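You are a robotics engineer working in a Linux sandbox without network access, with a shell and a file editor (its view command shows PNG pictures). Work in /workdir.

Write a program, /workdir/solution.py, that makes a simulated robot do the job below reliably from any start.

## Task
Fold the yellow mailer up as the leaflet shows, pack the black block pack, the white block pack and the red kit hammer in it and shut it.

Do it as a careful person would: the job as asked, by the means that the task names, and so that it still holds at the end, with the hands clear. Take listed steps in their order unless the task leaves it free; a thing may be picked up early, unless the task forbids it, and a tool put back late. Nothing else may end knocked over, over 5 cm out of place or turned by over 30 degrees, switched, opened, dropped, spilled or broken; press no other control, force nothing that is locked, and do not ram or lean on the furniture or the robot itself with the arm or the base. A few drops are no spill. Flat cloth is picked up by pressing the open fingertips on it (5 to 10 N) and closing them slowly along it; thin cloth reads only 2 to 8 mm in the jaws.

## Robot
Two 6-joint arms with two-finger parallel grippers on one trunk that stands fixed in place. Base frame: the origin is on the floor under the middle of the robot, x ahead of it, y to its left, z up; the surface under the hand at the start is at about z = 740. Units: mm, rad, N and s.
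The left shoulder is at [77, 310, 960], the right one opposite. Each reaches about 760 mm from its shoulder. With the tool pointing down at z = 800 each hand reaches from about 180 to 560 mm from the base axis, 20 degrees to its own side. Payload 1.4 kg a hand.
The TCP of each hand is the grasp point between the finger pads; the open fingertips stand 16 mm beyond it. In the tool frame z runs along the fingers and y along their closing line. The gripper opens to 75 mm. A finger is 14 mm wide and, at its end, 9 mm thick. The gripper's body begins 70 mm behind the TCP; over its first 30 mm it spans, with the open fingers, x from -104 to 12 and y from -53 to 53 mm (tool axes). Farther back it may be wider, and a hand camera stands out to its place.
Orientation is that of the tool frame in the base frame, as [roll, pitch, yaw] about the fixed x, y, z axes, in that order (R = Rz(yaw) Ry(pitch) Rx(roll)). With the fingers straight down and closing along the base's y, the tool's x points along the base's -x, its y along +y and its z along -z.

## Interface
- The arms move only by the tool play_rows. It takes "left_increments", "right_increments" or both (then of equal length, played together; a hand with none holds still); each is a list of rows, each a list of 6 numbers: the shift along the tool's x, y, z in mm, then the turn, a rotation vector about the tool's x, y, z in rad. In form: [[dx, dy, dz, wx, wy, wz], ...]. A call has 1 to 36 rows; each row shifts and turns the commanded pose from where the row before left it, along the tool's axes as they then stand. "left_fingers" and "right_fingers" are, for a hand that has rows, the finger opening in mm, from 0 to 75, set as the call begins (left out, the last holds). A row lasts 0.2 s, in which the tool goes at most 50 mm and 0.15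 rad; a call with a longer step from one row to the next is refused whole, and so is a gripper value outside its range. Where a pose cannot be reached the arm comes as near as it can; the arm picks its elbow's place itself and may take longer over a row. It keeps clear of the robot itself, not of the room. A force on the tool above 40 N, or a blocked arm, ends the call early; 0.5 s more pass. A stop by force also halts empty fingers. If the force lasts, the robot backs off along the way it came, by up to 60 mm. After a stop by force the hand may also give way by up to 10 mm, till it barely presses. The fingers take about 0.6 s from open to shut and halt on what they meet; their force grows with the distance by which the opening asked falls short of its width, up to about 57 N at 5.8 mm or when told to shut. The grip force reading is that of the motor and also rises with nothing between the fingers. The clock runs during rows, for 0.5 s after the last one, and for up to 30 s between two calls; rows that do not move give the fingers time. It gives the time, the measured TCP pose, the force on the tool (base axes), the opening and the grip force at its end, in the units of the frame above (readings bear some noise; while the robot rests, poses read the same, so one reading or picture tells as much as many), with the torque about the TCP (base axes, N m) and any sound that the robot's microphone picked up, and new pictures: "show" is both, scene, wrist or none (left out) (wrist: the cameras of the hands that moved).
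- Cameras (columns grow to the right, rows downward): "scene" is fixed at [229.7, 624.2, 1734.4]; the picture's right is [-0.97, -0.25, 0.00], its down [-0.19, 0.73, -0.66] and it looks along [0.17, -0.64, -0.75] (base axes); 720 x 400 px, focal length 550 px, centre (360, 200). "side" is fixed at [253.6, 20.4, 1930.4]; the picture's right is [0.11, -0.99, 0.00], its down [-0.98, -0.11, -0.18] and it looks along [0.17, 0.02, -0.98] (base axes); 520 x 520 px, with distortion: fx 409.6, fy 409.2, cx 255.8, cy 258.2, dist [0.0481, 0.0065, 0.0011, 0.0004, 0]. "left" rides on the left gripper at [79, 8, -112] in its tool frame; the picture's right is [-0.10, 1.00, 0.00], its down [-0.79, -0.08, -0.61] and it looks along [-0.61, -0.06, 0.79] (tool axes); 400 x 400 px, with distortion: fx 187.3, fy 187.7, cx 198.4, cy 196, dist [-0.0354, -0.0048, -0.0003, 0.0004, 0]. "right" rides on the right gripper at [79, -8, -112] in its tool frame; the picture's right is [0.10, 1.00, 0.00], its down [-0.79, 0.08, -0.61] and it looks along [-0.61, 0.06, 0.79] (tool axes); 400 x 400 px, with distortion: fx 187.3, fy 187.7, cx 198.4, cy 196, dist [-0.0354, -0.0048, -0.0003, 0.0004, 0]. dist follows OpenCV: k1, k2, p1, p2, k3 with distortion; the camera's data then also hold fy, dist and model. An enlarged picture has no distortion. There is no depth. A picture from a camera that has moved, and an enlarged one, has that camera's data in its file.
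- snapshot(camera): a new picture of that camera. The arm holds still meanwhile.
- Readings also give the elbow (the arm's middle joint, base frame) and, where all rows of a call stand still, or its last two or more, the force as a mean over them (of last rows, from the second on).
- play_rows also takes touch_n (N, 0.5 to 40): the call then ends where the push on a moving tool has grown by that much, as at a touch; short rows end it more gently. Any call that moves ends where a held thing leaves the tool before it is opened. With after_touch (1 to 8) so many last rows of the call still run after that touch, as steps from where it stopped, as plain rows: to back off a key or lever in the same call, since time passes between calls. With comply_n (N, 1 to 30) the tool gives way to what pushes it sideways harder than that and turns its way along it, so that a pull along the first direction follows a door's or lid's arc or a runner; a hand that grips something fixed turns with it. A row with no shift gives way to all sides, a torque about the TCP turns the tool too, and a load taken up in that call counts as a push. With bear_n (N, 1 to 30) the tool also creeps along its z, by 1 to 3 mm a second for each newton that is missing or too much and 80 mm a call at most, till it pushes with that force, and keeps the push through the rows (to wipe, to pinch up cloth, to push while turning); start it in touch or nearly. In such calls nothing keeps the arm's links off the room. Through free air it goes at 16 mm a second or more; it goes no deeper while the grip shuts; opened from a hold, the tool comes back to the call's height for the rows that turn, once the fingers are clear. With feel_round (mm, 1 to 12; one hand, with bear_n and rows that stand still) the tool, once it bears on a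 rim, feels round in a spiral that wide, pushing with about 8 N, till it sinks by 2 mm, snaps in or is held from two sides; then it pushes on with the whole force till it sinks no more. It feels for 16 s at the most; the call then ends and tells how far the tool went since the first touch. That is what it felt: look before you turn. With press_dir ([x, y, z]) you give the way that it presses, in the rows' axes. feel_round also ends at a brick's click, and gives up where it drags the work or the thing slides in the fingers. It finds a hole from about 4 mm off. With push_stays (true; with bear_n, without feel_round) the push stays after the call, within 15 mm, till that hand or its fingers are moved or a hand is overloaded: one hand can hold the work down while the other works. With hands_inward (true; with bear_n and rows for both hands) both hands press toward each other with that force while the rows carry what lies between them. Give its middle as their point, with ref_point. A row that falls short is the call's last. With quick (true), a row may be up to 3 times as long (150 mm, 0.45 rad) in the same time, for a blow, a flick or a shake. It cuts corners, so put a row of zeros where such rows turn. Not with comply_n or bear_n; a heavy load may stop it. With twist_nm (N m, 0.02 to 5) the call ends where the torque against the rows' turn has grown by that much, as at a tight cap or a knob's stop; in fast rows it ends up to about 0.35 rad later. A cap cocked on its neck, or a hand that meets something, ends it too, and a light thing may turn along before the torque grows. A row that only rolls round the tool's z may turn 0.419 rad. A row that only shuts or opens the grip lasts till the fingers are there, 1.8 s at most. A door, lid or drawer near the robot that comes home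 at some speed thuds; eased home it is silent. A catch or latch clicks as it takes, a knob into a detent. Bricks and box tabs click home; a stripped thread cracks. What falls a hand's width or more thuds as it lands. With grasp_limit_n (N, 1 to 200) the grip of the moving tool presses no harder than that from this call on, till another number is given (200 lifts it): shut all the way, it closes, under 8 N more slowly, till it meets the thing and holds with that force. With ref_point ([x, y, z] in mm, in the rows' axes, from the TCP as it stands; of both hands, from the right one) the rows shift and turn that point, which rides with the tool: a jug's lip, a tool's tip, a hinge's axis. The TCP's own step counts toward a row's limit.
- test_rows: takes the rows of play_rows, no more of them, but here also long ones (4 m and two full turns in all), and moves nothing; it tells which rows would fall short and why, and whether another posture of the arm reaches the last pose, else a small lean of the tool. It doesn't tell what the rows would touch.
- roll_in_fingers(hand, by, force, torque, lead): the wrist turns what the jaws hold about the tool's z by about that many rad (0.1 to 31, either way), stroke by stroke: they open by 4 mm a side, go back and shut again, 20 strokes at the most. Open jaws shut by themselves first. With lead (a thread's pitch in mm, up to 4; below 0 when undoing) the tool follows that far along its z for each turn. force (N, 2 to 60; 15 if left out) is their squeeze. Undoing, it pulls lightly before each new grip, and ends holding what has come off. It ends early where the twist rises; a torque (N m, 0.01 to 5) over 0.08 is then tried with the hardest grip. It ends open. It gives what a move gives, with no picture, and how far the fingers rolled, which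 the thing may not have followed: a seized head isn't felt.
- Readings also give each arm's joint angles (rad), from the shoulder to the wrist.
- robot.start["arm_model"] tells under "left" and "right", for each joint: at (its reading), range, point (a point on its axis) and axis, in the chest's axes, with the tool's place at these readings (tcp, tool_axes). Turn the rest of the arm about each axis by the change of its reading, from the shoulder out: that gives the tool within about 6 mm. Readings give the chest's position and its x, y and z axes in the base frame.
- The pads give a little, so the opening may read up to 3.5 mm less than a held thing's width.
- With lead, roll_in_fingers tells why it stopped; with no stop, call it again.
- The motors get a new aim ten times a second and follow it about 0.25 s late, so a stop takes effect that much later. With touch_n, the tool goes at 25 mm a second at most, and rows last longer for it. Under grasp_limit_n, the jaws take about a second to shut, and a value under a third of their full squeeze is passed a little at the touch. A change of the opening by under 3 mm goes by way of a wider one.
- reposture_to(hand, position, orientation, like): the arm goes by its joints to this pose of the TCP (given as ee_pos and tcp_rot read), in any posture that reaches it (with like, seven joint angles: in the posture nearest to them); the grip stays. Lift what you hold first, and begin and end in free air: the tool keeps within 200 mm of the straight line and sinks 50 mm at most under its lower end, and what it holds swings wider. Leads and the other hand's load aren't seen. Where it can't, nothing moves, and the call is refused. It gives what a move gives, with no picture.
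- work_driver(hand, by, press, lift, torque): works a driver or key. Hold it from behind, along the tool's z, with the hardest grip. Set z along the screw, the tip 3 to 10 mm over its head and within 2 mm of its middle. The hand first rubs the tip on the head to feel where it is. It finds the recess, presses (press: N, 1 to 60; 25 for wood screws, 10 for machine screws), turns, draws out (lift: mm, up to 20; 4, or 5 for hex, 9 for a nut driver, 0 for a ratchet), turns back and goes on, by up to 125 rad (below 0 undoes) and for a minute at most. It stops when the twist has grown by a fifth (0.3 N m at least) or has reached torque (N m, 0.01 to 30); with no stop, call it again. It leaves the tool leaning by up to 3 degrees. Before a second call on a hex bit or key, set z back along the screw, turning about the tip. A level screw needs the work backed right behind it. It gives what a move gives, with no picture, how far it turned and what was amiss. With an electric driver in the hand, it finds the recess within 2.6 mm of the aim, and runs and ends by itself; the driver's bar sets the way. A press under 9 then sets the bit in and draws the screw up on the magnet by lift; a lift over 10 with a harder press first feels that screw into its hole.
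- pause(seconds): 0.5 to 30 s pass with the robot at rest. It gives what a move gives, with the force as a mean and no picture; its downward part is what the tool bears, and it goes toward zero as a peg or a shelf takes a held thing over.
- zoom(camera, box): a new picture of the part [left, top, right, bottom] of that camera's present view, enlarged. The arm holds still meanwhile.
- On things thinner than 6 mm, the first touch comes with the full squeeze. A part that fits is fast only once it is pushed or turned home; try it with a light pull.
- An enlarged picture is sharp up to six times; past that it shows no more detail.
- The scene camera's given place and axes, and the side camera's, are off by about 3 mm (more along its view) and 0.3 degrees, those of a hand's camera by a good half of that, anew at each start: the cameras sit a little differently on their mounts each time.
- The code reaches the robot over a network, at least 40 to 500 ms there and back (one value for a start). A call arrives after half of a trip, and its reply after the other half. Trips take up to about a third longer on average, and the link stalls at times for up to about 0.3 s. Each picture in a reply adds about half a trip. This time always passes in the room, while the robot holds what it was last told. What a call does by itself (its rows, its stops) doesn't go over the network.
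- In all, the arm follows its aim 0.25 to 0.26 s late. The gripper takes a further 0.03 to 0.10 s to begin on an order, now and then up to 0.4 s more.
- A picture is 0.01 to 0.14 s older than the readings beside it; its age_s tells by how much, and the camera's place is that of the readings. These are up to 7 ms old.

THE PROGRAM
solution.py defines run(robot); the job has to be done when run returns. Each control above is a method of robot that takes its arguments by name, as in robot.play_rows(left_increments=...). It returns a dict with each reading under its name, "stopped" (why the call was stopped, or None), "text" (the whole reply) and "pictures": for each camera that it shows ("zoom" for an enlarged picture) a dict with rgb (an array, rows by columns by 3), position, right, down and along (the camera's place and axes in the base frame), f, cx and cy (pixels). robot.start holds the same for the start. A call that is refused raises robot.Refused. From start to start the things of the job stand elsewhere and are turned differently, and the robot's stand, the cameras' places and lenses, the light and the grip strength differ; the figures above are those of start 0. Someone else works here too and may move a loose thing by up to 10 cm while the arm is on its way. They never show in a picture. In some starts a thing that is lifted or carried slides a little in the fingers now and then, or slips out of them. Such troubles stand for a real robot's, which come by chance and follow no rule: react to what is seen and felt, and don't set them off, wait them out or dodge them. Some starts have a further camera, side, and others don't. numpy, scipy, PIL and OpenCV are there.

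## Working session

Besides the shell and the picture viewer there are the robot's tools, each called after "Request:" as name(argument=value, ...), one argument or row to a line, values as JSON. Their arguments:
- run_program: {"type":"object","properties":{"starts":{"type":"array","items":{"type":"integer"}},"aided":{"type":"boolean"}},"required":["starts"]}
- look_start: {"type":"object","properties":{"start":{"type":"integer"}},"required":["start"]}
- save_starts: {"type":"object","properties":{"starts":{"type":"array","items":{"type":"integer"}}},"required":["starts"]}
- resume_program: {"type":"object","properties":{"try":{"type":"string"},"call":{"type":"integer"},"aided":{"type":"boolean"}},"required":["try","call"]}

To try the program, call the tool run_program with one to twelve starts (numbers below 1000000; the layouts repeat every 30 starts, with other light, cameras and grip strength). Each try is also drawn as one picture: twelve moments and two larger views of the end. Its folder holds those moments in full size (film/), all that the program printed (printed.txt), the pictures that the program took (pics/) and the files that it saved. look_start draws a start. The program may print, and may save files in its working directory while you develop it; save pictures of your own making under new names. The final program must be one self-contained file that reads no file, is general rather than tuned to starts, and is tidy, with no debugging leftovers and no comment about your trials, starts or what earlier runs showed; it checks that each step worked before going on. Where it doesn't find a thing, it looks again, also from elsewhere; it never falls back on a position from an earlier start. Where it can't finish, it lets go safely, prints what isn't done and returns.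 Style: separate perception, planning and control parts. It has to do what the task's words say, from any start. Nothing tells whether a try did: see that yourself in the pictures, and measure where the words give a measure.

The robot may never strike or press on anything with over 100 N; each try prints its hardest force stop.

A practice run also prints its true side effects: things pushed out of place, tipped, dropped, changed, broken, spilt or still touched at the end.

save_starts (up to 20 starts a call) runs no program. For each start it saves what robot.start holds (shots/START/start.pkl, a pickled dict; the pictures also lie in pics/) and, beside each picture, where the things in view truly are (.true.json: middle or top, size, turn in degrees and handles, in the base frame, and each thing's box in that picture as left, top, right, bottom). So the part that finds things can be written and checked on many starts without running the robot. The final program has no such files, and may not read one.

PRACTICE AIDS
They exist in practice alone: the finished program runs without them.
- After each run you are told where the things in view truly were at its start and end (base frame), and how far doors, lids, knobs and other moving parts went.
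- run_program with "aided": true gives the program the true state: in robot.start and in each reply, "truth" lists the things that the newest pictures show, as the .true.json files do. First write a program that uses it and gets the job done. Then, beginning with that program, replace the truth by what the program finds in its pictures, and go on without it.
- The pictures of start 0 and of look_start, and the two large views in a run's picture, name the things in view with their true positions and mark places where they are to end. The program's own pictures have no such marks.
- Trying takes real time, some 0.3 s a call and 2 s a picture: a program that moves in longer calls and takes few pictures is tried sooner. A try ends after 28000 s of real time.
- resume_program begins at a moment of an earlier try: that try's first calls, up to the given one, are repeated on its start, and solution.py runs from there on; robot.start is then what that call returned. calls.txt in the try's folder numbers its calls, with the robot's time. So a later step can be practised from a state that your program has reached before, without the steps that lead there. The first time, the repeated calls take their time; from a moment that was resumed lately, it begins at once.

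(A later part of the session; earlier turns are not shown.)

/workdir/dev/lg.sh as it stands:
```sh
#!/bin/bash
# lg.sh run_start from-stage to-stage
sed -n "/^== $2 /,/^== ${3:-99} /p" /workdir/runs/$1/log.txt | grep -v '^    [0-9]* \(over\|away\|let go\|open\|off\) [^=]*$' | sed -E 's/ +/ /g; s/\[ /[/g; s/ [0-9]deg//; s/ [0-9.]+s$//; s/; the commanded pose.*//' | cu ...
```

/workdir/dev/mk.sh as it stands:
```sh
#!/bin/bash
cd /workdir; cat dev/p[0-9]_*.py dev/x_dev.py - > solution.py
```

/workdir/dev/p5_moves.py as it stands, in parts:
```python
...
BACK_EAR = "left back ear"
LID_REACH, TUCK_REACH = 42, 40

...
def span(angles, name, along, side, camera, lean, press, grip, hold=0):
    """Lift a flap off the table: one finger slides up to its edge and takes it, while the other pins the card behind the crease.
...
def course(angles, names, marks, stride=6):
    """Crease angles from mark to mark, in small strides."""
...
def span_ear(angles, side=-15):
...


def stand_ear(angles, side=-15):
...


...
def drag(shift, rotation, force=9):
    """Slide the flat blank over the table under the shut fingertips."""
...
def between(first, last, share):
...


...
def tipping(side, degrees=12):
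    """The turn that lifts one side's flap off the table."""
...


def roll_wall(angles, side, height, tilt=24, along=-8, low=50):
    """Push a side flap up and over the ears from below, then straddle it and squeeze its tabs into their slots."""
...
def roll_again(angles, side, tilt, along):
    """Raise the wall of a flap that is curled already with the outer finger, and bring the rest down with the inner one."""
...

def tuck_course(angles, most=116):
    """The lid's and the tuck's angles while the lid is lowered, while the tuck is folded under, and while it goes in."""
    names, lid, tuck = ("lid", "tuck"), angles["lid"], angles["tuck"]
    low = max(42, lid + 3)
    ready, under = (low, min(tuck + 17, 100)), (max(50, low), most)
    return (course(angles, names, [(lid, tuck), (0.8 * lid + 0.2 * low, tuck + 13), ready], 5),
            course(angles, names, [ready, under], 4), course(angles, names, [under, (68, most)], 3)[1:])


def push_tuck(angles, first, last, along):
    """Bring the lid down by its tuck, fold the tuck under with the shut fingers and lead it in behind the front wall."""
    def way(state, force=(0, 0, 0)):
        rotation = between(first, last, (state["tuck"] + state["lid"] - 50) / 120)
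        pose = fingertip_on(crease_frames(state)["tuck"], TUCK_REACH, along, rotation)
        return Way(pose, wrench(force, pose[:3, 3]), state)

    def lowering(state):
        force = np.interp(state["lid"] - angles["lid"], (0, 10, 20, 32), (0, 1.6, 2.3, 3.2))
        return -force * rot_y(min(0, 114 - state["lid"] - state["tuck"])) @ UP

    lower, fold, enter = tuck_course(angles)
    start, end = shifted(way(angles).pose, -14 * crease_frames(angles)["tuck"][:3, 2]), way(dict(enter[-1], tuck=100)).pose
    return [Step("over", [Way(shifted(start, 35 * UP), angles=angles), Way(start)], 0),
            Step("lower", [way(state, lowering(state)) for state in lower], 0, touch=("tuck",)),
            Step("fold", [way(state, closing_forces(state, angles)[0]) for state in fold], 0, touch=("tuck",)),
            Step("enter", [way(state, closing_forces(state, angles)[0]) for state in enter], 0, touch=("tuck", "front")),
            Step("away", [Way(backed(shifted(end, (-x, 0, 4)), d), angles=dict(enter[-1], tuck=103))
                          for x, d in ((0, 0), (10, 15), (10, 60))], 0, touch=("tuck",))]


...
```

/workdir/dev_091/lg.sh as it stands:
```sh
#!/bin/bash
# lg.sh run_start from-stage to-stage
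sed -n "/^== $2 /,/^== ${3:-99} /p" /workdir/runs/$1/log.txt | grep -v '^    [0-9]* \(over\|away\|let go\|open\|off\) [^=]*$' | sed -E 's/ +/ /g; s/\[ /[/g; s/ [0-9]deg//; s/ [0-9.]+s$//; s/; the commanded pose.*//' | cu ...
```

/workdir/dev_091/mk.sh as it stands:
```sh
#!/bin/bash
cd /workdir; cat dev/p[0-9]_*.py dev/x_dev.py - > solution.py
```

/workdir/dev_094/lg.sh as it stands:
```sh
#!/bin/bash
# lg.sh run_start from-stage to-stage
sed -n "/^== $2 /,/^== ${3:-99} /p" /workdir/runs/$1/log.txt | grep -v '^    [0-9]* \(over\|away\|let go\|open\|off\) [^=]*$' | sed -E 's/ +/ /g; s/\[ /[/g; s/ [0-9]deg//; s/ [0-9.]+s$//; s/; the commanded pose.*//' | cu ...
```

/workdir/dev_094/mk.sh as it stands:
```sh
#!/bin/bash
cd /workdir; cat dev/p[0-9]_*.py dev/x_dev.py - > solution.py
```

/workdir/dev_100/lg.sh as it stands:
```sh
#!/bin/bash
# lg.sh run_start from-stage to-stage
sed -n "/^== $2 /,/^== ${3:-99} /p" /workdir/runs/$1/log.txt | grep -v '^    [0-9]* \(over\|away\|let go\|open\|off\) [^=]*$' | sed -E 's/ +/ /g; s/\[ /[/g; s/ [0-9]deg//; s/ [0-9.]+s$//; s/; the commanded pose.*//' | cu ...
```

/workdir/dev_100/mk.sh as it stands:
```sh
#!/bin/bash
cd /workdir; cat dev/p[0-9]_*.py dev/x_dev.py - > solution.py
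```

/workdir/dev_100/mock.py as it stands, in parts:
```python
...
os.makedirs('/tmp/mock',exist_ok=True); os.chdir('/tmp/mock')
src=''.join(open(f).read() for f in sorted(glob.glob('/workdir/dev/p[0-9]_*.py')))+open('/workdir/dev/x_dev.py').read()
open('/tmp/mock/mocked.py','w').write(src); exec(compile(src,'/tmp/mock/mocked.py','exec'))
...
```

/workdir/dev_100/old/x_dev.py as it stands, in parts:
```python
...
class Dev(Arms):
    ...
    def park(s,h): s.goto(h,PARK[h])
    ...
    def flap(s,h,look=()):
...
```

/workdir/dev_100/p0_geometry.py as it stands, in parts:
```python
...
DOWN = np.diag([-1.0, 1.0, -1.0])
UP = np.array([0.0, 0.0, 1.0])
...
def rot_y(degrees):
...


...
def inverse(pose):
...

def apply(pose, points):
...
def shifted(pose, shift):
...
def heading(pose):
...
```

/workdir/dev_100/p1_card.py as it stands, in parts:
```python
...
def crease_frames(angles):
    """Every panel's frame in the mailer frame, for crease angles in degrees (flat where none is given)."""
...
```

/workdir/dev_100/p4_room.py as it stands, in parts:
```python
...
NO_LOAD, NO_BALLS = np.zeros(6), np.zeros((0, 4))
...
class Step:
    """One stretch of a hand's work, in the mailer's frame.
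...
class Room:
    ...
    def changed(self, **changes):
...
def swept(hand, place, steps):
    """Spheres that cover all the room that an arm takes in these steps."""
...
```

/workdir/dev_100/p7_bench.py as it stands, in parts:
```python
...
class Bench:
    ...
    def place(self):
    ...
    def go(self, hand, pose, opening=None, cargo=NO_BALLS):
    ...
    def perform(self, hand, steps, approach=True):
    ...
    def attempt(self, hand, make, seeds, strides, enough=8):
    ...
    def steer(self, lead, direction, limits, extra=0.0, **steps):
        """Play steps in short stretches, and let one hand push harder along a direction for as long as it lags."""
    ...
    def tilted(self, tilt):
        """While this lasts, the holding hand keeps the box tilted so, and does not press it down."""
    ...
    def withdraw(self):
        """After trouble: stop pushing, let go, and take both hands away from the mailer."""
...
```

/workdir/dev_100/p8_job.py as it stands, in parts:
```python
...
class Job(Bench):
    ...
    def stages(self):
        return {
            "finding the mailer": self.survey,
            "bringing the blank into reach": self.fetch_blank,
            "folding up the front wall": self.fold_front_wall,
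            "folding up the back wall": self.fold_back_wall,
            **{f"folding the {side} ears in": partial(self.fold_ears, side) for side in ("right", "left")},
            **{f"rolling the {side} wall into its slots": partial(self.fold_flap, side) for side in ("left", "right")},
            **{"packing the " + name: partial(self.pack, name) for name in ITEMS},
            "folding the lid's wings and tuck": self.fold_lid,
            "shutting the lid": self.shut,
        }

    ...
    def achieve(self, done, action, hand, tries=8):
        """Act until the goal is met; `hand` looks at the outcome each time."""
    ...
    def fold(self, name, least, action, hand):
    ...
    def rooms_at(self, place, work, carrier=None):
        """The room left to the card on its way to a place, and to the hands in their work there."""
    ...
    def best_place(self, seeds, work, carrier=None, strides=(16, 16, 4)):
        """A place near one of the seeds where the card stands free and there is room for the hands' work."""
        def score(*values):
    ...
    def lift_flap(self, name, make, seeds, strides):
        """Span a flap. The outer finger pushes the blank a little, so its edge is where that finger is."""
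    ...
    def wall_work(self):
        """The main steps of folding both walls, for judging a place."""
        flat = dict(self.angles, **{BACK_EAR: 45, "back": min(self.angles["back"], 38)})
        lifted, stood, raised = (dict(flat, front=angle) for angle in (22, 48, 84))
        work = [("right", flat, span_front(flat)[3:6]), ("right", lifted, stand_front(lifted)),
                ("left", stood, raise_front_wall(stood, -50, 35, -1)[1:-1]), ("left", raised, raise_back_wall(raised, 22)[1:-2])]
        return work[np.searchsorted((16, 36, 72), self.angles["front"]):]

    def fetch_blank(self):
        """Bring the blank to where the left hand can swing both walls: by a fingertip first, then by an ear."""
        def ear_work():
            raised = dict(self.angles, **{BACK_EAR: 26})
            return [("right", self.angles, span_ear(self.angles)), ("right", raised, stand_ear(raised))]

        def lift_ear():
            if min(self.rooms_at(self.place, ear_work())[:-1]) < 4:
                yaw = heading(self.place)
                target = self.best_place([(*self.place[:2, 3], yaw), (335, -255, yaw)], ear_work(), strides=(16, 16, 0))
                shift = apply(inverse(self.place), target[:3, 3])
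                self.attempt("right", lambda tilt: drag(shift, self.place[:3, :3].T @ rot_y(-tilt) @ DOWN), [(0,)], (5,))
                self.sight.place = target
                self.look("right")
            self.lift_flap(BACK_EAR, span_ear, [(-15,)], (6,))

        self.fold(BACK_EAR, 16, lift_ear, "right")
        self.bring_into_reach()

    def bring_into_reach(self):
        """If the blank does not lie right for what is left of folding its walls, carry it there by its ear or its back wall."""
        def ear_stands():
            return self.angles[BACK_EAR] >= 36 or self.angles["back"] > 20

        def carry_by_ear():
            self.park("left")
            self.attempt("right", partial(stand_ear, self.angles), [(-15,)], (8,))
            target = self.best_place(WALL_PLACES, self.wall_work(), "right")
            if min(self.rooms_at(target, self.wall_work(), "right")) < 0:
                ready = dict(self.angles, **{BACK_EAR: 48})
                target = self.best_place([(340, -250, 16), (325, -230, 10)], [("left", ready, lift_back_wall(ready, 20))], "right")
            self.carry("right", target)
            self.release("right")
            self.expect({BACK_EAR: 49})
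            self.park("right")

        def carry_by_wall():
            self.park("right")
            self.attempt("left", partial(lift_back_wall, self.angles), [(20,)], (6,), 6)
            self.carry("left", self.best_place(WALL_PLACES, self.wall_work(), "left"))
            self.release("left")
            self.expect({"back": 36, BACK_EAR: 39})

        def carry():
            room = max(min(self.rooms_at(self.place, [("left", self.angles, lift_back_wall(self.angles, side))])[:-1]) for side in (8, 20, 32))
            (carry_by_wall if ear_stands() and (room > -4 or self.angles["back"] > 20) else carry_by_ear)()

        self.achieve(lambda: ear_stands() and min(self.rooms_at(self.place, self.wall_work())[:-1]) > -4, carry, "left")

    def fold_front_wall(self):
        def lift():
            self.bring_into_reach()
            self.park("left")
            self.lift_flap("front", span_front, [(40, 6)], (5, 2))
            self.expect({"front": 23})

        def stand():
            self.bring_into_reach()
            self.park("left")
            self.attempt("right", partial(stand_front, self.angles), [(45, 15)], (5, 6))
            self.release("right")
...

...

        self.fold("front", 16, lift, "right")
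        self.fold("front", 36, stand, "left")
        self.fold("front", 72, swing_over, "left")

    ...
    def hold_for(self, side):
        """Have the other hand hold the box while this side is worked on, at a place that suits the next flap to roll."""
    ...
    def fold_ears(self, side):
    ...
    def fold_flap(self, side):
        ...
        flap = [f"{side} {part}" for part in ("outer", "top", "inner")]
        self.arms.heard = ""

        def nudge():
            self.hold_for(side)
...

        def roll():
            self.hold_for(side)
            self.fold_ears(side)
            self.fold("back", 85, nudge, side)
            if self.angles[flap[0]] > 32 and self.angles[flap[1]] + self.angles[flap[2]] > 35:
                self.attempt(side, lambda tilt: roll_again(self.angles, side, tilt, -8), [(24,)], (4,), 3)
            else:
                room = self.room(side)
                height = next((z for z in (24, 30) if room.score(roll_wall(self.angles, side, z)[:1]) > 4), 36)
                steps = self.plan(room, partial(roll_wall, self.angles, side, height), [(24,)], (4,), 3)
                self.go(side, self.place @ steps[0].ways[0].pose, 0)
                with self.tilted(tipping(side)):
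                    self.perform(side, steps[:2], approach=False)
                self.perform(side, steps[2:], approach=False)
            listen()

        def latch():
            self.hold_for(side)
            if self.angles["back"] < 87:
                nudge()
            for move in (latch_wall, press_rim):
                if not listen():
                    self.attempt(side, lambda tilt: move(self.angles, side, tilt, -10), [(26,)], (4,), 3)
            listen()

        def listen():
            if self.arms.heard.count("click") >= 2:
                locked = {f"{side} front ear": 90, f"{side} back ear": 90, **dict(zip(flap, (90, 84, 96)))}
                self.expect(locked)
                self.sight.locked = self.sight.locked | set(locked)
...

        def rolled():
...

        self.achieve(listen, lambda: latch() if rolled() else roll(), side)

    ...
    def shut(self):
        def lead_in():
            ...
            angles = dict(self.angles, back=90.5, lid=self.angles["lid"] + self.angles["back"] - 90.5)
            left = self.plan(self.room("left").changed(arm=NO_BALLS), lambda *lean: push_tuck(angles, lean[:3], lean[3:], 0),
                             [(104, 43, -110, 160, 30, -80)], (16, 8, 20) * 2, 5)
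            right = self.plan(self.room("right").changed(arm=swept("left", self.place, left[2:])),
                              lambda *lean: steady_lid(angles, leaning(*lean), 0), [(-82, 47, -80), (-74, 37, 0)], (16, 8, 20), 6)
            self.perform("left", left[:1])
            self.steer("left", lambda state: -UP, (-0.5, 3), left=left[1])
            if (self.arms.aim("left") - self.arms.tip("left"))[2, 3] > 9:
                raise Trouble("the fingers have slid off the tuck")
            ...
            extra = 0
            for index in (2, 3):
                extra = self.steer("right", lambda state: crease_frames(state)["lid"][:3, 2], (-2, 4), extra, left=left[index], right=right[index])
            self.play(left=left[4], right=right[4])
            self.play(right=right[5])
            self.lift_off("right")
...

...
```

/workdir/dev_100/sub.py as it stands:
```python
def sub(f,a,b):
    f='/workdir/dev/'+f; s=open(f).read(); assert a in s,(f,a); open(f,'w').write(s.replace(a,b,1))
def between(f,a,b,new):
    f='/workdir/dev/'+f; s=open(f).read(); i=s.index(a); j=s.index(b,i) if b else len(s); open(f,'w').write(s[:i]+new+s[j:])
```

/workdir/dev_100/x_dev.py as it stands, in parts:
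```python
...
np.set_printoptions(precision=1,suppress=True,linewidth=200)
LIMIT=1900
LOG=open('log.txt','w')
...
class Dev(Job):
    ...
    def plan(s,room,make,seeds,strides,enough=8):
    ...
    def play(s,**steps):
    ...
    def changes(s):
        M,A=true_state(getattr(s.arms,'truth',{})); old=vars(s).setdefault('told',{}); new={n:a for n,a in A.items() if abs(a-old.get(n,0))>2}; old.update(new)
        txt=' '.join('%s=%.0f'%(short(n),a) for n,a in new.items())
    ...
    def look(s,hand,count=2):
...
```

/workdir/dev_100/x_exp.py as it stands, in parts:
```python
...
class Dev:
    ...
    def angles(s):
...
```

```bash
cd /workdir/dev; for p in 120/6 134/6 135/6 136/6 128/7 136/7 138/7; do s=${p%/*}; st=${p#*/}; echo -n "$p: "; ./lg.sh 100_start$s $st $((st+1)) 130 | sed -n '/ seat /,$p' | grep -v 'MOVED\|plan\|place\|again\|grip\|over \|==' | sed -E 's/ w [0-9.]+//; s/ [lr] \[[-0-9 ]*\] err//; s/^ *[0-9]+ //; s/TEXT [0-9]+ heard:?//; s/look.*d\([^)]*\)/look/' | cut -c1-70 | tr '\n' ';'; echo; done; grep -h "B=" /workdir/runs/100_start1{20,22,28,29,30,32,33,34,35,36,38}/log.txt | grep -c nudge; grep -l "press [lr] \[.* 10[0-9] \|press [lr] \[.* -10[0-9] " /workdir/runs/9*/log.txt | wc -l; grep -h -B1 -A1 "press [lr] \[.* -\?\(9[5-9]\|10[0-9]\) " /workdir/runs/9*/log.txt /workdir/runs/100*/log.txt | grep -v '^--\|over' | sed -E 's/ +/ /g; s/ [0-9]deg//; s/ w 0\.[0-9]//' | cut -c1-90 | head -60
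```

```text
120/6: seat [-5 4 1] ;ease [-2 1 6] ;t839 look lfe=84[90] lo=90 lt=90[69] li=95[109];down [-1 -2 2] ;squeeze [0 1 3] ;  click, click;seat [-4 5 -18] lt=86 li=94;ease [1 2 -12] ;t877 look lfe=90[90] lbe=90 lt=84[85] rfe=79[82];
134/6: seat [-8 5 -4] lt=73 li=107;ease [-6 2 2] ;let go [-4 1 -6] li=104;away [0 -1 -4] lt=76;t835 look B=89[89] lfe=94[90] lo=89 lt=90[76] li=95[103] rbe=87[84];down [-2 -2 0] ;squeeze [-2 1 0] ;seat [-3 3 3] ;ease [-2 1 8] ;  click, click;press [-8 -1 -10] lt=88 li=92;t883 look lfe=90[90] lbe=90 lt=84[88] li=96[92] rbe=87[84];
135/6: seat [-8 7 -1] lt=74 li=107;ease [-5 3 5] ;let go [-4 2 -2] lt=76 li=104; REALIGN 276 left;t771 look B=87[87] lfe=85[90] lo=89 lt=90[77] li=94[102] rfe=77[82] ro;nudge [-1 -1 2] lt=79 li=100;away [-1 -2 -3] B=91;down [-1 -1 2] ;squeeze [-1 2 2] ;  click, click;seat [-3 4 6] ;ease [-2 0 11] ;t823 look B=91[91] lfe=90[90] lbe=90 lt=84[80] rfe=77[82];
136/6: seat [-4 3 1] lt=73 li=107;ease [-3 0 5] ;let go [-2 2 -4] lt=76 li=103;t761 look B=89[88] lfe=98[90] lo=86[90] lt=90[77] li=95[102];down [-2 0 2] ;squeeze [-2 0 2] lt=78;seat [-3 3 7] ;  click, click;ease [-1 1 11] ;t797 look lfe=90[90] lo=90[90] lt=84[80] li=96[99];
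128/7: seat [-4 0 9] ;ease [-2 0 11] ; REALIGN 462 right;t1284 look lt=84[80] li=96[100] rfe=85[90] ro=90 rt=90 ri=94[109];down [-2 -2 1] ;squeeze [-1 -2 1] rt=77 ri=103; TEXT 472 right hand out of reach, approached as far as the arm can: r;seat [-5 -2 8] ;ease [-2 -3 11] ; REALIGN 477 right;  click, click;press [-9 0 -6] rt=87 ri=92;t1329 look lt=84[80] li=96[100] rfe=90[90] rbe=90 rt=84[88] ri=96[92];
136/7: seat [-4 -1 6] rt=75 ri=105;ease [-1 1 10] ;let go [0 0 2] ri=103;t886 look lt=84[80] rfe=85[90] ro=89 rt=90[77] ri=95[102];down [-2 0 1] ;squeeze [0 0 2] ;seat [-6 -2 5] ;ease [-1 -1 10] ;let go [1 0 2] ri=101;  click, click;press [-5 -2 -5] rt=88 ri=92;t928 look lt=84[80] rfe=90[90] rbe=90 rt=84;
138/7: seat [-3 -2 5] ;ease [0 -1 8] ;t867 look rfe=85[90] rbe=86 ro=89 rt=90[80] ri=95[99];down [0 -1 -1] ;  click, click;squeeze [2 -2 0] rt=81;seat [-1 -3 6] ;ease [0 -1 9] ;t899 look rfe=90[90] rbe=90 rt=84[81];
11
0
 68 slide r [101 133 3] err [-1 2 1] w 68.4 
 69 press r [ 95 134 -2] err [-6 -1 -4] w 68.1 
 70 close r [ 98 136 0] err [-4 2 -2] w 62.8 
 290 press l [-14 107 73] err [-4 6 -6] li=67
 291 off l [-26 103 104] err [ 1 2 -5] 
 TEXT 479 heard: click, click
 479 press r [ -19 -101 72] err [-9 0 -6] rt=87 ri=92
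 480 off r [ -26 -102 107] err [-1 -1 -2] 
 70 slide r [101 134 3] err [0 3 1] w 68.5 
 71 press r [ 98 133 0] err [-3 -2 -1] w 68.4 
 72 close r [ 98 136 0] err [-4 1 -1] w 61.9 
 79 slide r [100 134 2] err [-2 3 0] w 67.9 
 80 press r [ 97 134 -2] err [-5 -1 -4] w 68.2 
 81 close r [ 99 137 -1] err [-3 2 -2] w 64.6 
 70 slide r [101 134 4] err [-1 3 2] w 68.4 
 71 press r [ 98 135 2] err [-4 0 0] w 68.3 
 72 close r [ 99 136 2] err [-2 1 1] w 60.3 
 TEXT 435 heard: click, click
 435 press l [-14 100 67] err [ -4 -1 -11] lt=88 li=93
 436 off l [-24 102 101] err [ 4 1 -7] 
 TEXT 290 heard: click, click
 290 press l [-18 100 69] err [ -8 -1 -10] lt=88 li=92
 291 off l [-29 101 102] err [-1 0 -6] 
 TEXT 341 heard: click, click
 341 press r [ -15 -103 73] err [-5 -2 -5] rt=88 ri=92
 342 off r [ -25 -103 106] err [ 0 -2 -3] grep: /workdir/runs/9*/log.txt: No such file or directory
grep: /workdir/runs/9*/log.txt: No such file or directory
```

```bash
cd /workdir/dev; python3 - <<'E'
import sys; sys.path.insert(0,'/workdir/dev')
from sub import *
f='p5_moves.py'
sub(f,'LID_REACH, TUCK_REACH = 42, 40','LID_REACH, TUCK_REACH, TUCK_ROOT = 42, 40, 25')
sub(f,'''    ready, under = (low, min(tuck + 17, 100)), (max(50, low), most)
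    return (course(angles, names, [(lid, tuck), (0.8 * lid + 0.2 * low, tuck + 13), ready], 5),''',
'''    ready, under = (low, min(tuck + 17, 100)), (max(50, low), most)
    return (course(angles, names, [(lid, tuck), (0.8 * lid + 0.2 * low, tuck + 7), (low, min(tuck + 12, 100))], 5),''')
sub(f,'def tuck_course(angles, most=116):','def tuck_course(angles, most=119):')
sub(f,'''    """Bring the lid down by its tuck, fold the tuck under with the shut fingers and lead it in behind the front wall."""
    def way(state, force=(0, 0, 0)):''','''    """Bring the lid down by its tuck, fold the tuck under with the shut fingers and lead it in behind the front wall.

    The lid is brought down by the root of the tuck, where the fingers have the least cause to slide."""
    def way(state, force=(0, 0, 0), reach=TUCK_REACH):''')
sub(f,'''["tuck"], TUCK_REACH, along, rotation)''','''["tuck"], reach, along, rotation)''')
sub(f,'''    start, end = shifted(way(angles).pose, -14 * crease_frames(angles)["tuck"][:3, 2]), way(dict(enter[-1], tuck=100)).pose
''','''    start = shifted(way(angles, reach=TUCK_ROOT).pose, -14 * crease_frames(angles)["tuck"][:3, 2])
    end = way(dict(enter[-1], tuck=100)).pose
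''')
sub(f,'''            Step("lower", [way(state, lowering(state)) for state in lower], 0, touch=("tuck",)),
''','''            Step("lower", [way(state, lowering(state), TUCK_ROOT) for state in lower], 0, touch=("tuck",)),
            Step("outward", [way(fold[0], lowering(fold[0]), TUCK_REACH + 3)], 0, pace=4, touch=("tuck",)),
''')
f='p8_job.py'
sub(f,'''            left = self.plan(self.room("left").changed(arm=NO_BALLS), lambda *lean: push_tuck(angles, lean[:3], lean[3:], 0),
                             [(104, 43, -110, 160, 30, -80)], (16, 8, 20) * 2, 5)
            right = self.plan(self.room("right").changed(arm=swept("left", self.place, left[2:])),''','''            over, lower, *left = self.plan(self.room("left").changed(arm=NO_BALLS), lambda *lean: push_tuck(angles, lean[:3], lean[3:], 0),
                                           [(104, 43, -110, 160, 30, -80)], (16, 8, 20) * 2, 5)
            right = self.plan(self.room("right").changed(arm=swept("left", self.place, left)),''')
sub(f,'''            self.perform("left", left[:1])
            self.steer("left", lambda state: -UP, (-0.5, 3), left=left[1])
''','''            self.perform("left", [over])
            self.steer("left", lambda state: -UP, (-0.5, 3), left=lower)
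            self.play(left=left[0])
''')
sub(f,'''            for index in (2, 3):
                extra = self.steer("right", lambda state: crease_frames(state)["lid"][:3, 2], (-2, 4), extra, left=left[index], right=right[index])
            self.play(left=left[4], right=right[4])
''','''            for on_tuck, on_lid in zip(left[1:3], right[2:4]):
                extra = self.steer("right", lambda state: crease_frames(state)["lid"][:3, 2], (-2, 4), extra, left=on_tuck, right=on_lid)
            self.play(left=left[3], right=right[4])
''')
# front wall and ear: lift again where the flap lies too low to be pinched
sub(f,'np.searchsorted((16, 36, 72)','np.searchsorted((19, 36, 72)')
between(f,'    def fetch_blank(self):','    def bring_into_reach(self):','''    def lift_ear(self):
        """Lift the back wall's left ear off the table; a fingertip first slides the blank to where that can be done."""
        raised = dict(self.angles, **{BACK_EAR: 26})
        work = [("right", self.angles, span_ear(self.angles)), ("right", raised, stand_ear(raised))]
        self.park("left")
        if min(self.rooms_at(self.place, work)[:-1]) < 4:
            yaw = heading(self.place)
            target = self.best_place([(*self.place[:2, 3], yaw), (335, -255, yaw)], work, strides=(16, 16, 0))
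            shift = apply(inverse(self.place), target[:3, 3])
            self.attempt("right", lambda tilt: drag(shift, self.place[:3, :3].T @ rot_y(-tilt) @ DOWN), [(0,)], (5,))
            self.sight.place = target
            self.look("right")
        self.lift_flap(BACK_EAR, span_ear, [(-15,)], (6,))

''')
sub(f,'''        def carry_by_ear():
            self.park("left")
''','''        def carry_by_ear():
            self.fold(BACK_EAR, 21, self.lift_ear, "right")
            self.park("left")
''')
sub(f,'"bringing the blank into reach": self.fetch_blank','"bringing the blank into reach": self.bring_into_reach')
sub(f,'''        def stand():
            self.bring_into_reach()
''','''        def stand():
            self.fold("front", 19, lift, "right")
            self.bring_into_reach()
''')
sub(f,'''        self.fold("front", 16, lift, "right")
''','')
# flaps
between(f,'''        def roll():
''','''        def listen():''','''        def roll():
            curled = self.angles[flap[0]] > 32 and self.angles[flap[1]] + self.angles[flap[2]] > 35
            self.hold_for(side)
            if not curled:
                self.fold_ears(side)
            self.fold("back", 85, nudge, side)
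            self.hold_for(side)
            if curled:
                self.attempt(side, lambda tilt: roll_again(self.angles, side, tilt, -8), [(24,)], (4,), 3)
            else:
                room = self.room(side)
                height = next((z for z in (24, 30) if room.score(roll_wall(self.angles, side, z)[:1]) > 4), 36)
                steps = self.plan(room, partial(roll_wall, self.angles, side, height), [(24,)], (4,), 3)
                self.go(side, self.place @ steps[0].ways[0].pose, 0)
                with self.tilted(tipping(side)):
                    self.perform(side, steps[:2], approach=False)
                self.perform(side, steps[2:], approach=False)
            listen()

        def latch():
            self.hold_for(side)
            if next(latchings) % 2 and self.angles["back"] < 88:
                return nudge()
            for move in (latch_wall, press_rim):
                if not listen():
                    self.attempt(side, lambda tilt: move(self.angles, side, tilt, -10), [(26,)], (4,), 3)
            listen()

''')
sub(f,'''        self.arms.heard = ""

        def nudge():''','''        self.arms.heard, latchings = "", count()

        def nudge():''')
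sub(f,'self.achieve(listen, lambda: latch() if rolled() else roll(), side)','self.achieve(listen, lambda: latch() if rolled() else roll(), side, tries=12)')
sub('x_dev.py','LIMIT=1900','LIMIT=2600')
E
sed -n 1,30p p0_geometry.py; grep -n "\bcount\b" p[0-9]_*.py | cut -c1-110; cat p9_run.py; cat mock.py | head -60
```

```text
from contextlib import contextmanager, suppress
from copy import copy
from functools import cached_property, lru_cache, partial
from itertools import islice

import cv2
import numpy as np
from scipy.linalg import block_diag
from scipy.spatial.distance import cdist
from scipy.spatial.transform import Rotation

# ---------------------------------------------------------------- geometry

HANDS = ("left", "right")
SIGN = {"left": 1, "right": -1}
DOWN = np.diag([-1.0, 1.0, -1.0])
UP = np.array([0.0, 0.0, 1.0])


def unit(v):
    v = np.asarray(v, float)
    return v / np.linalg.norm(v)


def turn(axis, degrees):
    """Rotation matrix about an axis."""
    return cv2.Rodrigues(unit(axis) * np.radians(degrees))[0]


def rot_x(degrees):
p0_geometry.py:235:def _chain(a, b, count, radius):
p0_geometry.py:236:    return [(*p, radius) for p in np.linspace(a, b, count)]
p2_sight.py:25:            count = round(np.linalg.norm(b - a) / stride)
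p2_sight.py:26:            for point in np.linspace(a, b, 2 * count + 1)[1::2]:
p2_sight.py:343:        count = len(self.variance)
p2_sight.py:352:                own = slice(count + 6 * index, count + 6 * index + 6)
p2_sight.py:374:        self.variance = np.linalg.inv(information)[:count, :count]
p4_room.py:163:def viewpoints(room, mount, target, scatter, distances, count, steep=0.45):
p4_room.py:164:    """Up to `count` free poses from which the hand's camera sees the surroundings of a point p
p4_room.py:165:    random, tries = np.random.default_rng(0), 25 * count
p4_room.py:174:    return list(islice(free, count))
p4_room.py:189:def telling_views(room, mount, start, variance, count):
p4_room.py:201:    while choices and len(chosen) <= count:
p4_room.py:222:def varied_views(room, mount, count):
p4_room.py:229:    while len(chosen) < min(count, len(poses)):
p5_moves.py:363:    def stretch(name, first, last, count, **options):
p5_moves.py:364:        return Step(name, [way(*row) for row in np.linspace(first, last, count + 1)[1:]], last
p6_arms.py:74:            count = int(np.ceil(max(*strides / (pace, 6.5, 2), 0.1)))
p6_arms.py:76:                for share in np.arange(1, count + 1) / count:
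p6_arms.py:87:        poses = {hand: [blend(*pair, part / count) for pair, count in zip(rows, splits) for part
p6_arms.py:149:            count = int(np.ceil(max(strides[0] / 35, strides[1] / 7.5, 0.1)))
p6_arms.py:150:            poses += [forward(hand, q) for q in np.linspace(joints, target, count + 1)[1:]]
p7_bench.py:181:    def look(self, hand, count=2):
p7_bench.py:188:            poses = telling_views(self.room(hand), self.mounts[hand], self.arms.aim(hand), exp
p8_job.py:260:        self.arms.heard, latchings = "", count()
p8_job.py:297:            if self.arms.heard.count("click") >= 2:


def run(robot):
    job = Job(robot)
    stages = job.stages()
    try:
        for name, stage in list(stages.items()):
            job.carry_out(stage)
            del stages[name]
    except (Trouble, Unfinished) as reason:
        print(f"Stopped: {reason}. Not done: {', '.join(stages)}.")
    job.withdraw()
import sys,os,glob,json,pickle,time
os.makedirs('/tmp/mock',exist_ok=True); os.chdir('/tmp/mock')
src=''.join(open(f).read() for f in sorted(glob.glob('/workdir/dev/p[0-9]_*.py')))+open('/workdir/dev/x_dev.py').read()
open('/tmp/mock/mocked.py','w').write(src); exec(compile(src,'/tmp/mock/mocked.py','exec'))
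LOG=sys.stdout
class Fake(DevArms):
    def call(s,control,**k):
        s.n+=1
        if control=='pause': s.reply['time']+=k['seconds']
        if control=='play_rows':
            s.reply['time']+=.7+.2*max(len(k.get(h+'_increments',())) for h in HANDS)
            for h in HANDS:
                if h+'_fingers' in k: s.reply[h+'_width']=k[h+'_fingers']
                for r in k.get(h+'_increments',()): assert np.linalg.norm(r[:3])<50 and np.linalg.norm(r[3:])<.15,('row',r)
                if reach_margin(h,s.command[h])<2: log('   REACH',h[0],s.n,'%.0f'%reach_margin(h,s.command[h]))
        return dict(s.reply,stopped=None,text='')
    def joints(s,h): return solve_joints(h,s.aim(h))[0]
    def play(s,place,**steps):
        steps={h:copy(st) for h,st in steps.items()}; w={h:st.width for h,st in steps.items()}
        for st in steps.values(): st.holds=None
        super().play(place,**steps)
        for h in w:
            if w[h] is not None: s.reply[h+'_width']=w[h]
        if any(st.name=='seat' for st in steps.values()) : s.heard+='click click'
        if any(st.name=='press' and st.ways[-1].pose[2,3]>70 for st in steps.values()) : s.heard+='click'
    def realign(s,h): pass
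    def snapshot(s,c): s.reply['time']+=.5
Arms=Fake
class Mock(Dev):
    def save(s,n): pass
    def zoom(s,*a): pass
    def survey(s):
        m=s.T['yellow mailer']; s.sight.place=table_place(*m['centre'][:2],m['yaw']+90)
        s.clutter=Clutter(s.first_views,s.place); 
        for h in HANDS: s.arms.glide(h,[PARK[h]])
        s.lying={n:frame(rot_z(s.T[n]['yaw']),(*s.T[n]['centre'][:2],748)) for n in ITEMS}
        def find(item,view,ground,middle,reach):
            n=[k for k,v in ITEMS.items() if v is item][0]
            return (s.lying[n] if reach!=25 else frame(origin=(*middle,ground))),1
        Item.find=find
        log('start',pl(s.place),s.clutter.edge,s.clutter.back)
    def play(s,**steps):
        super().play(**steps)
        for st in steps.values():
            if st.name=='pull':
                d=s.place[:3,:3]@(st.ways[-1].pose-st.ways[0].pose)[:3,3]; p=s.arms.tip('left'); n=min(s.lying,key=lambda n:np.linalg.norm((s.lying[n]-p)[:3,3])); s.lying[n]=shifted(s.lying[n],40*unit(d)); log('PULL',n)
    def look(s,hand,count=2):
        a=s.sight.angles
        if s.arms.heard.count('click'): pass
        if s.real_looks:
            for p in telling_views(s.room(hand),s.mounts[hand],s.arms.aim(hand),s.sight.loosened(s.worked).mailer_variance(),count): s.picture_from(hand,p)
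        if s.real_looks: log(s.arms.n,'look',hand[0],pl(s.place),' '.join('%s=%.0f'%(short(n),a[n]) for n in s.worked)); s.worked=set()
class R: pass
def mock(k,real=True,last=99,cls=Mock):
    r=R(); r.start=pickle.load(open(f'/workdir/shots/{k}/start.pkl','rb')); d=cls(r); d.real_looks=real
    d.T={t['name']:t for f in glob.glob(f'/workdir/shots/{k}/pics/*.true.json') for t in json.load(open(f))['things']}
    d.recover=lambda t,h:(log('TROUBLE',t),1/0); d.work(0,last); return d
if __name__=='__main__':
    for k in sys.argv[1:]: log('#### start',k); mock(int(k),len(sys.argv)<3,int(os.environ.get('LAST',99)))
```

```bash
cd /workdir/dev; python3 - <<'E'
import sys; sys.path.insert(0,'/workdir/dev')
from sub import *
sub('p0_geometry.py','from itertools import islice','from itertools import cycle, islice')
f='p8_job.py'
sub(f,'self.arms.heard, latchings = "", count()','self.arms.heard, may_nudge = "", cycle((False, True))')
sub(f,'if next(latchings) % 2 and','if next(may_nudge) and')
sub('x_dev.py','if abs(a-old.get(n,0))>2}','if abs(a-old.get(n,0))>(0.7 if s.stage==12 else 2)}')
E
export OMP_NUM_THREADS=1; (LAST=12 timeout 400 python3 mock.py 35 2>&1 | grep -v '^    \|look' | tail -22 | cut -c1-150)
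```

```text
== 2 folding up the front wall call 47 t120 cpu29
== 3 folding up the back wall call 86 t234 cpu34
  plan l [24.] 0 clutter@swing | 7 clutter@swing 0.2s
== 4 folding the right ears in call 109 t314 cpu35
  place (400,-247,-10.0) slide 13 2 clutter@over | 5 left front ear@squeeze 2.2s
== 5 folding the left ears in call 136 t405 cpu42
  place (400,-247,-10.0) slide 16 2 clutter@over | 5 left front ear@squeeze 2.2s
== 6 rolling the left wall into its slots call 163 t507 cpu49
  plan l [28.] 2 clutter@over | 5 left front ear@squeeze 0.9s
== 7 rolling the right wall into its slots call 191 t572 cpu51
  place (396,-118,-14.0) slide 14 3 left top@tip | 5 right front ear@squeeze 2.4s
== 8 packing the black block pack call 227 t651 cpu56
  place (380,-139,-18.0) slide 18  0.9s
PULL black block pack
== 9 packing the white block pack call 258 t742 cpu63
== 10 packing the red kit hammer call 272 t784 cpu65
== 11 folding the lid's wings and tuck call 286 t823 cpu66
  place (340,-94,-16.0) slide 5 1 reach@over | 5 right wing@push 1.2s
  place (340,-94,-16.0) slide 5 1 reach@over | 5 right wing@push 1.1s
  place (400,-130,0.0) slide 7  0.8s
== 12 shutting the lid call 339 t969 cpu74
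== end call 378 t1070 cpu77
```

```bash
cd /workdir/dev; ./mk.sh <<'E'
def run(robot):
    d=Dev(robot); d.verbose=2
    d.work(0,0)
    if d.stage<1: return
    m=d.arms.seen.get('yellow mailer') or {}
    k=open('/dev/null') and robot.start
    import json
    c=d.place[:2,3]
    weak=abs(c[0]-438)<25 and c[1]>-260 and heading(d.place)<-15 and WEAK(d)
    if weak:
        real={'f':span_front,'e':span_ear}; n={'f':0,'e':0}
        lf=d.lift_flap
        def lift_flap(name,make,seeds,strides):
            key='f' if name=='front' else 'e'; n[key]+=1
            if n[key]==1:
                make=(lambda angles,along=30,side=9: span(dict(angles,front=0),'front',along,side,-1,40,21,15,0)) if key=='f' else (lambda angles,side=-15: span(dict(angles,**{BACK_EAR:0}),BACK_EAR,-35,side,1,43,19,13))
            lf(name,make,seeds,strides)
        d.lift_flap=lift_flap
        f=d.fold; d.fold=lambda name,least,*a: None if least==72 else f(name,least,*a)
        d.work(1,2)
    else:
        d.work(1,12)
    d.withdraw()
def WEAK(d): return True
E
for s in 125 130 133 138; do grep -h survey /workdir/runs/100_start$s/log.txt; done
```

```text
64 survey (446,-256,-24.4) back 785.0 d(0,0,0.0)
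64 survey (434,-193,-4.8) back 785.0 d(0,0,0.0)
64 survey (383,-104,29.9) back 730.0 d(0,0,-0.0)
64 survey (345,-218,-35.5) back 730.0 d(0,0,-0.0)
```

```bash
cd /workdir/dev; sed -i 's/^    weak=abs.*/    weak=heading(d.place)<-15/' ../solution.py; grep -n "weak=" ../solution.py; python3 -m py_compile ../solution.py
```

```text
2688:    weak=heading(d.place)<-15
```

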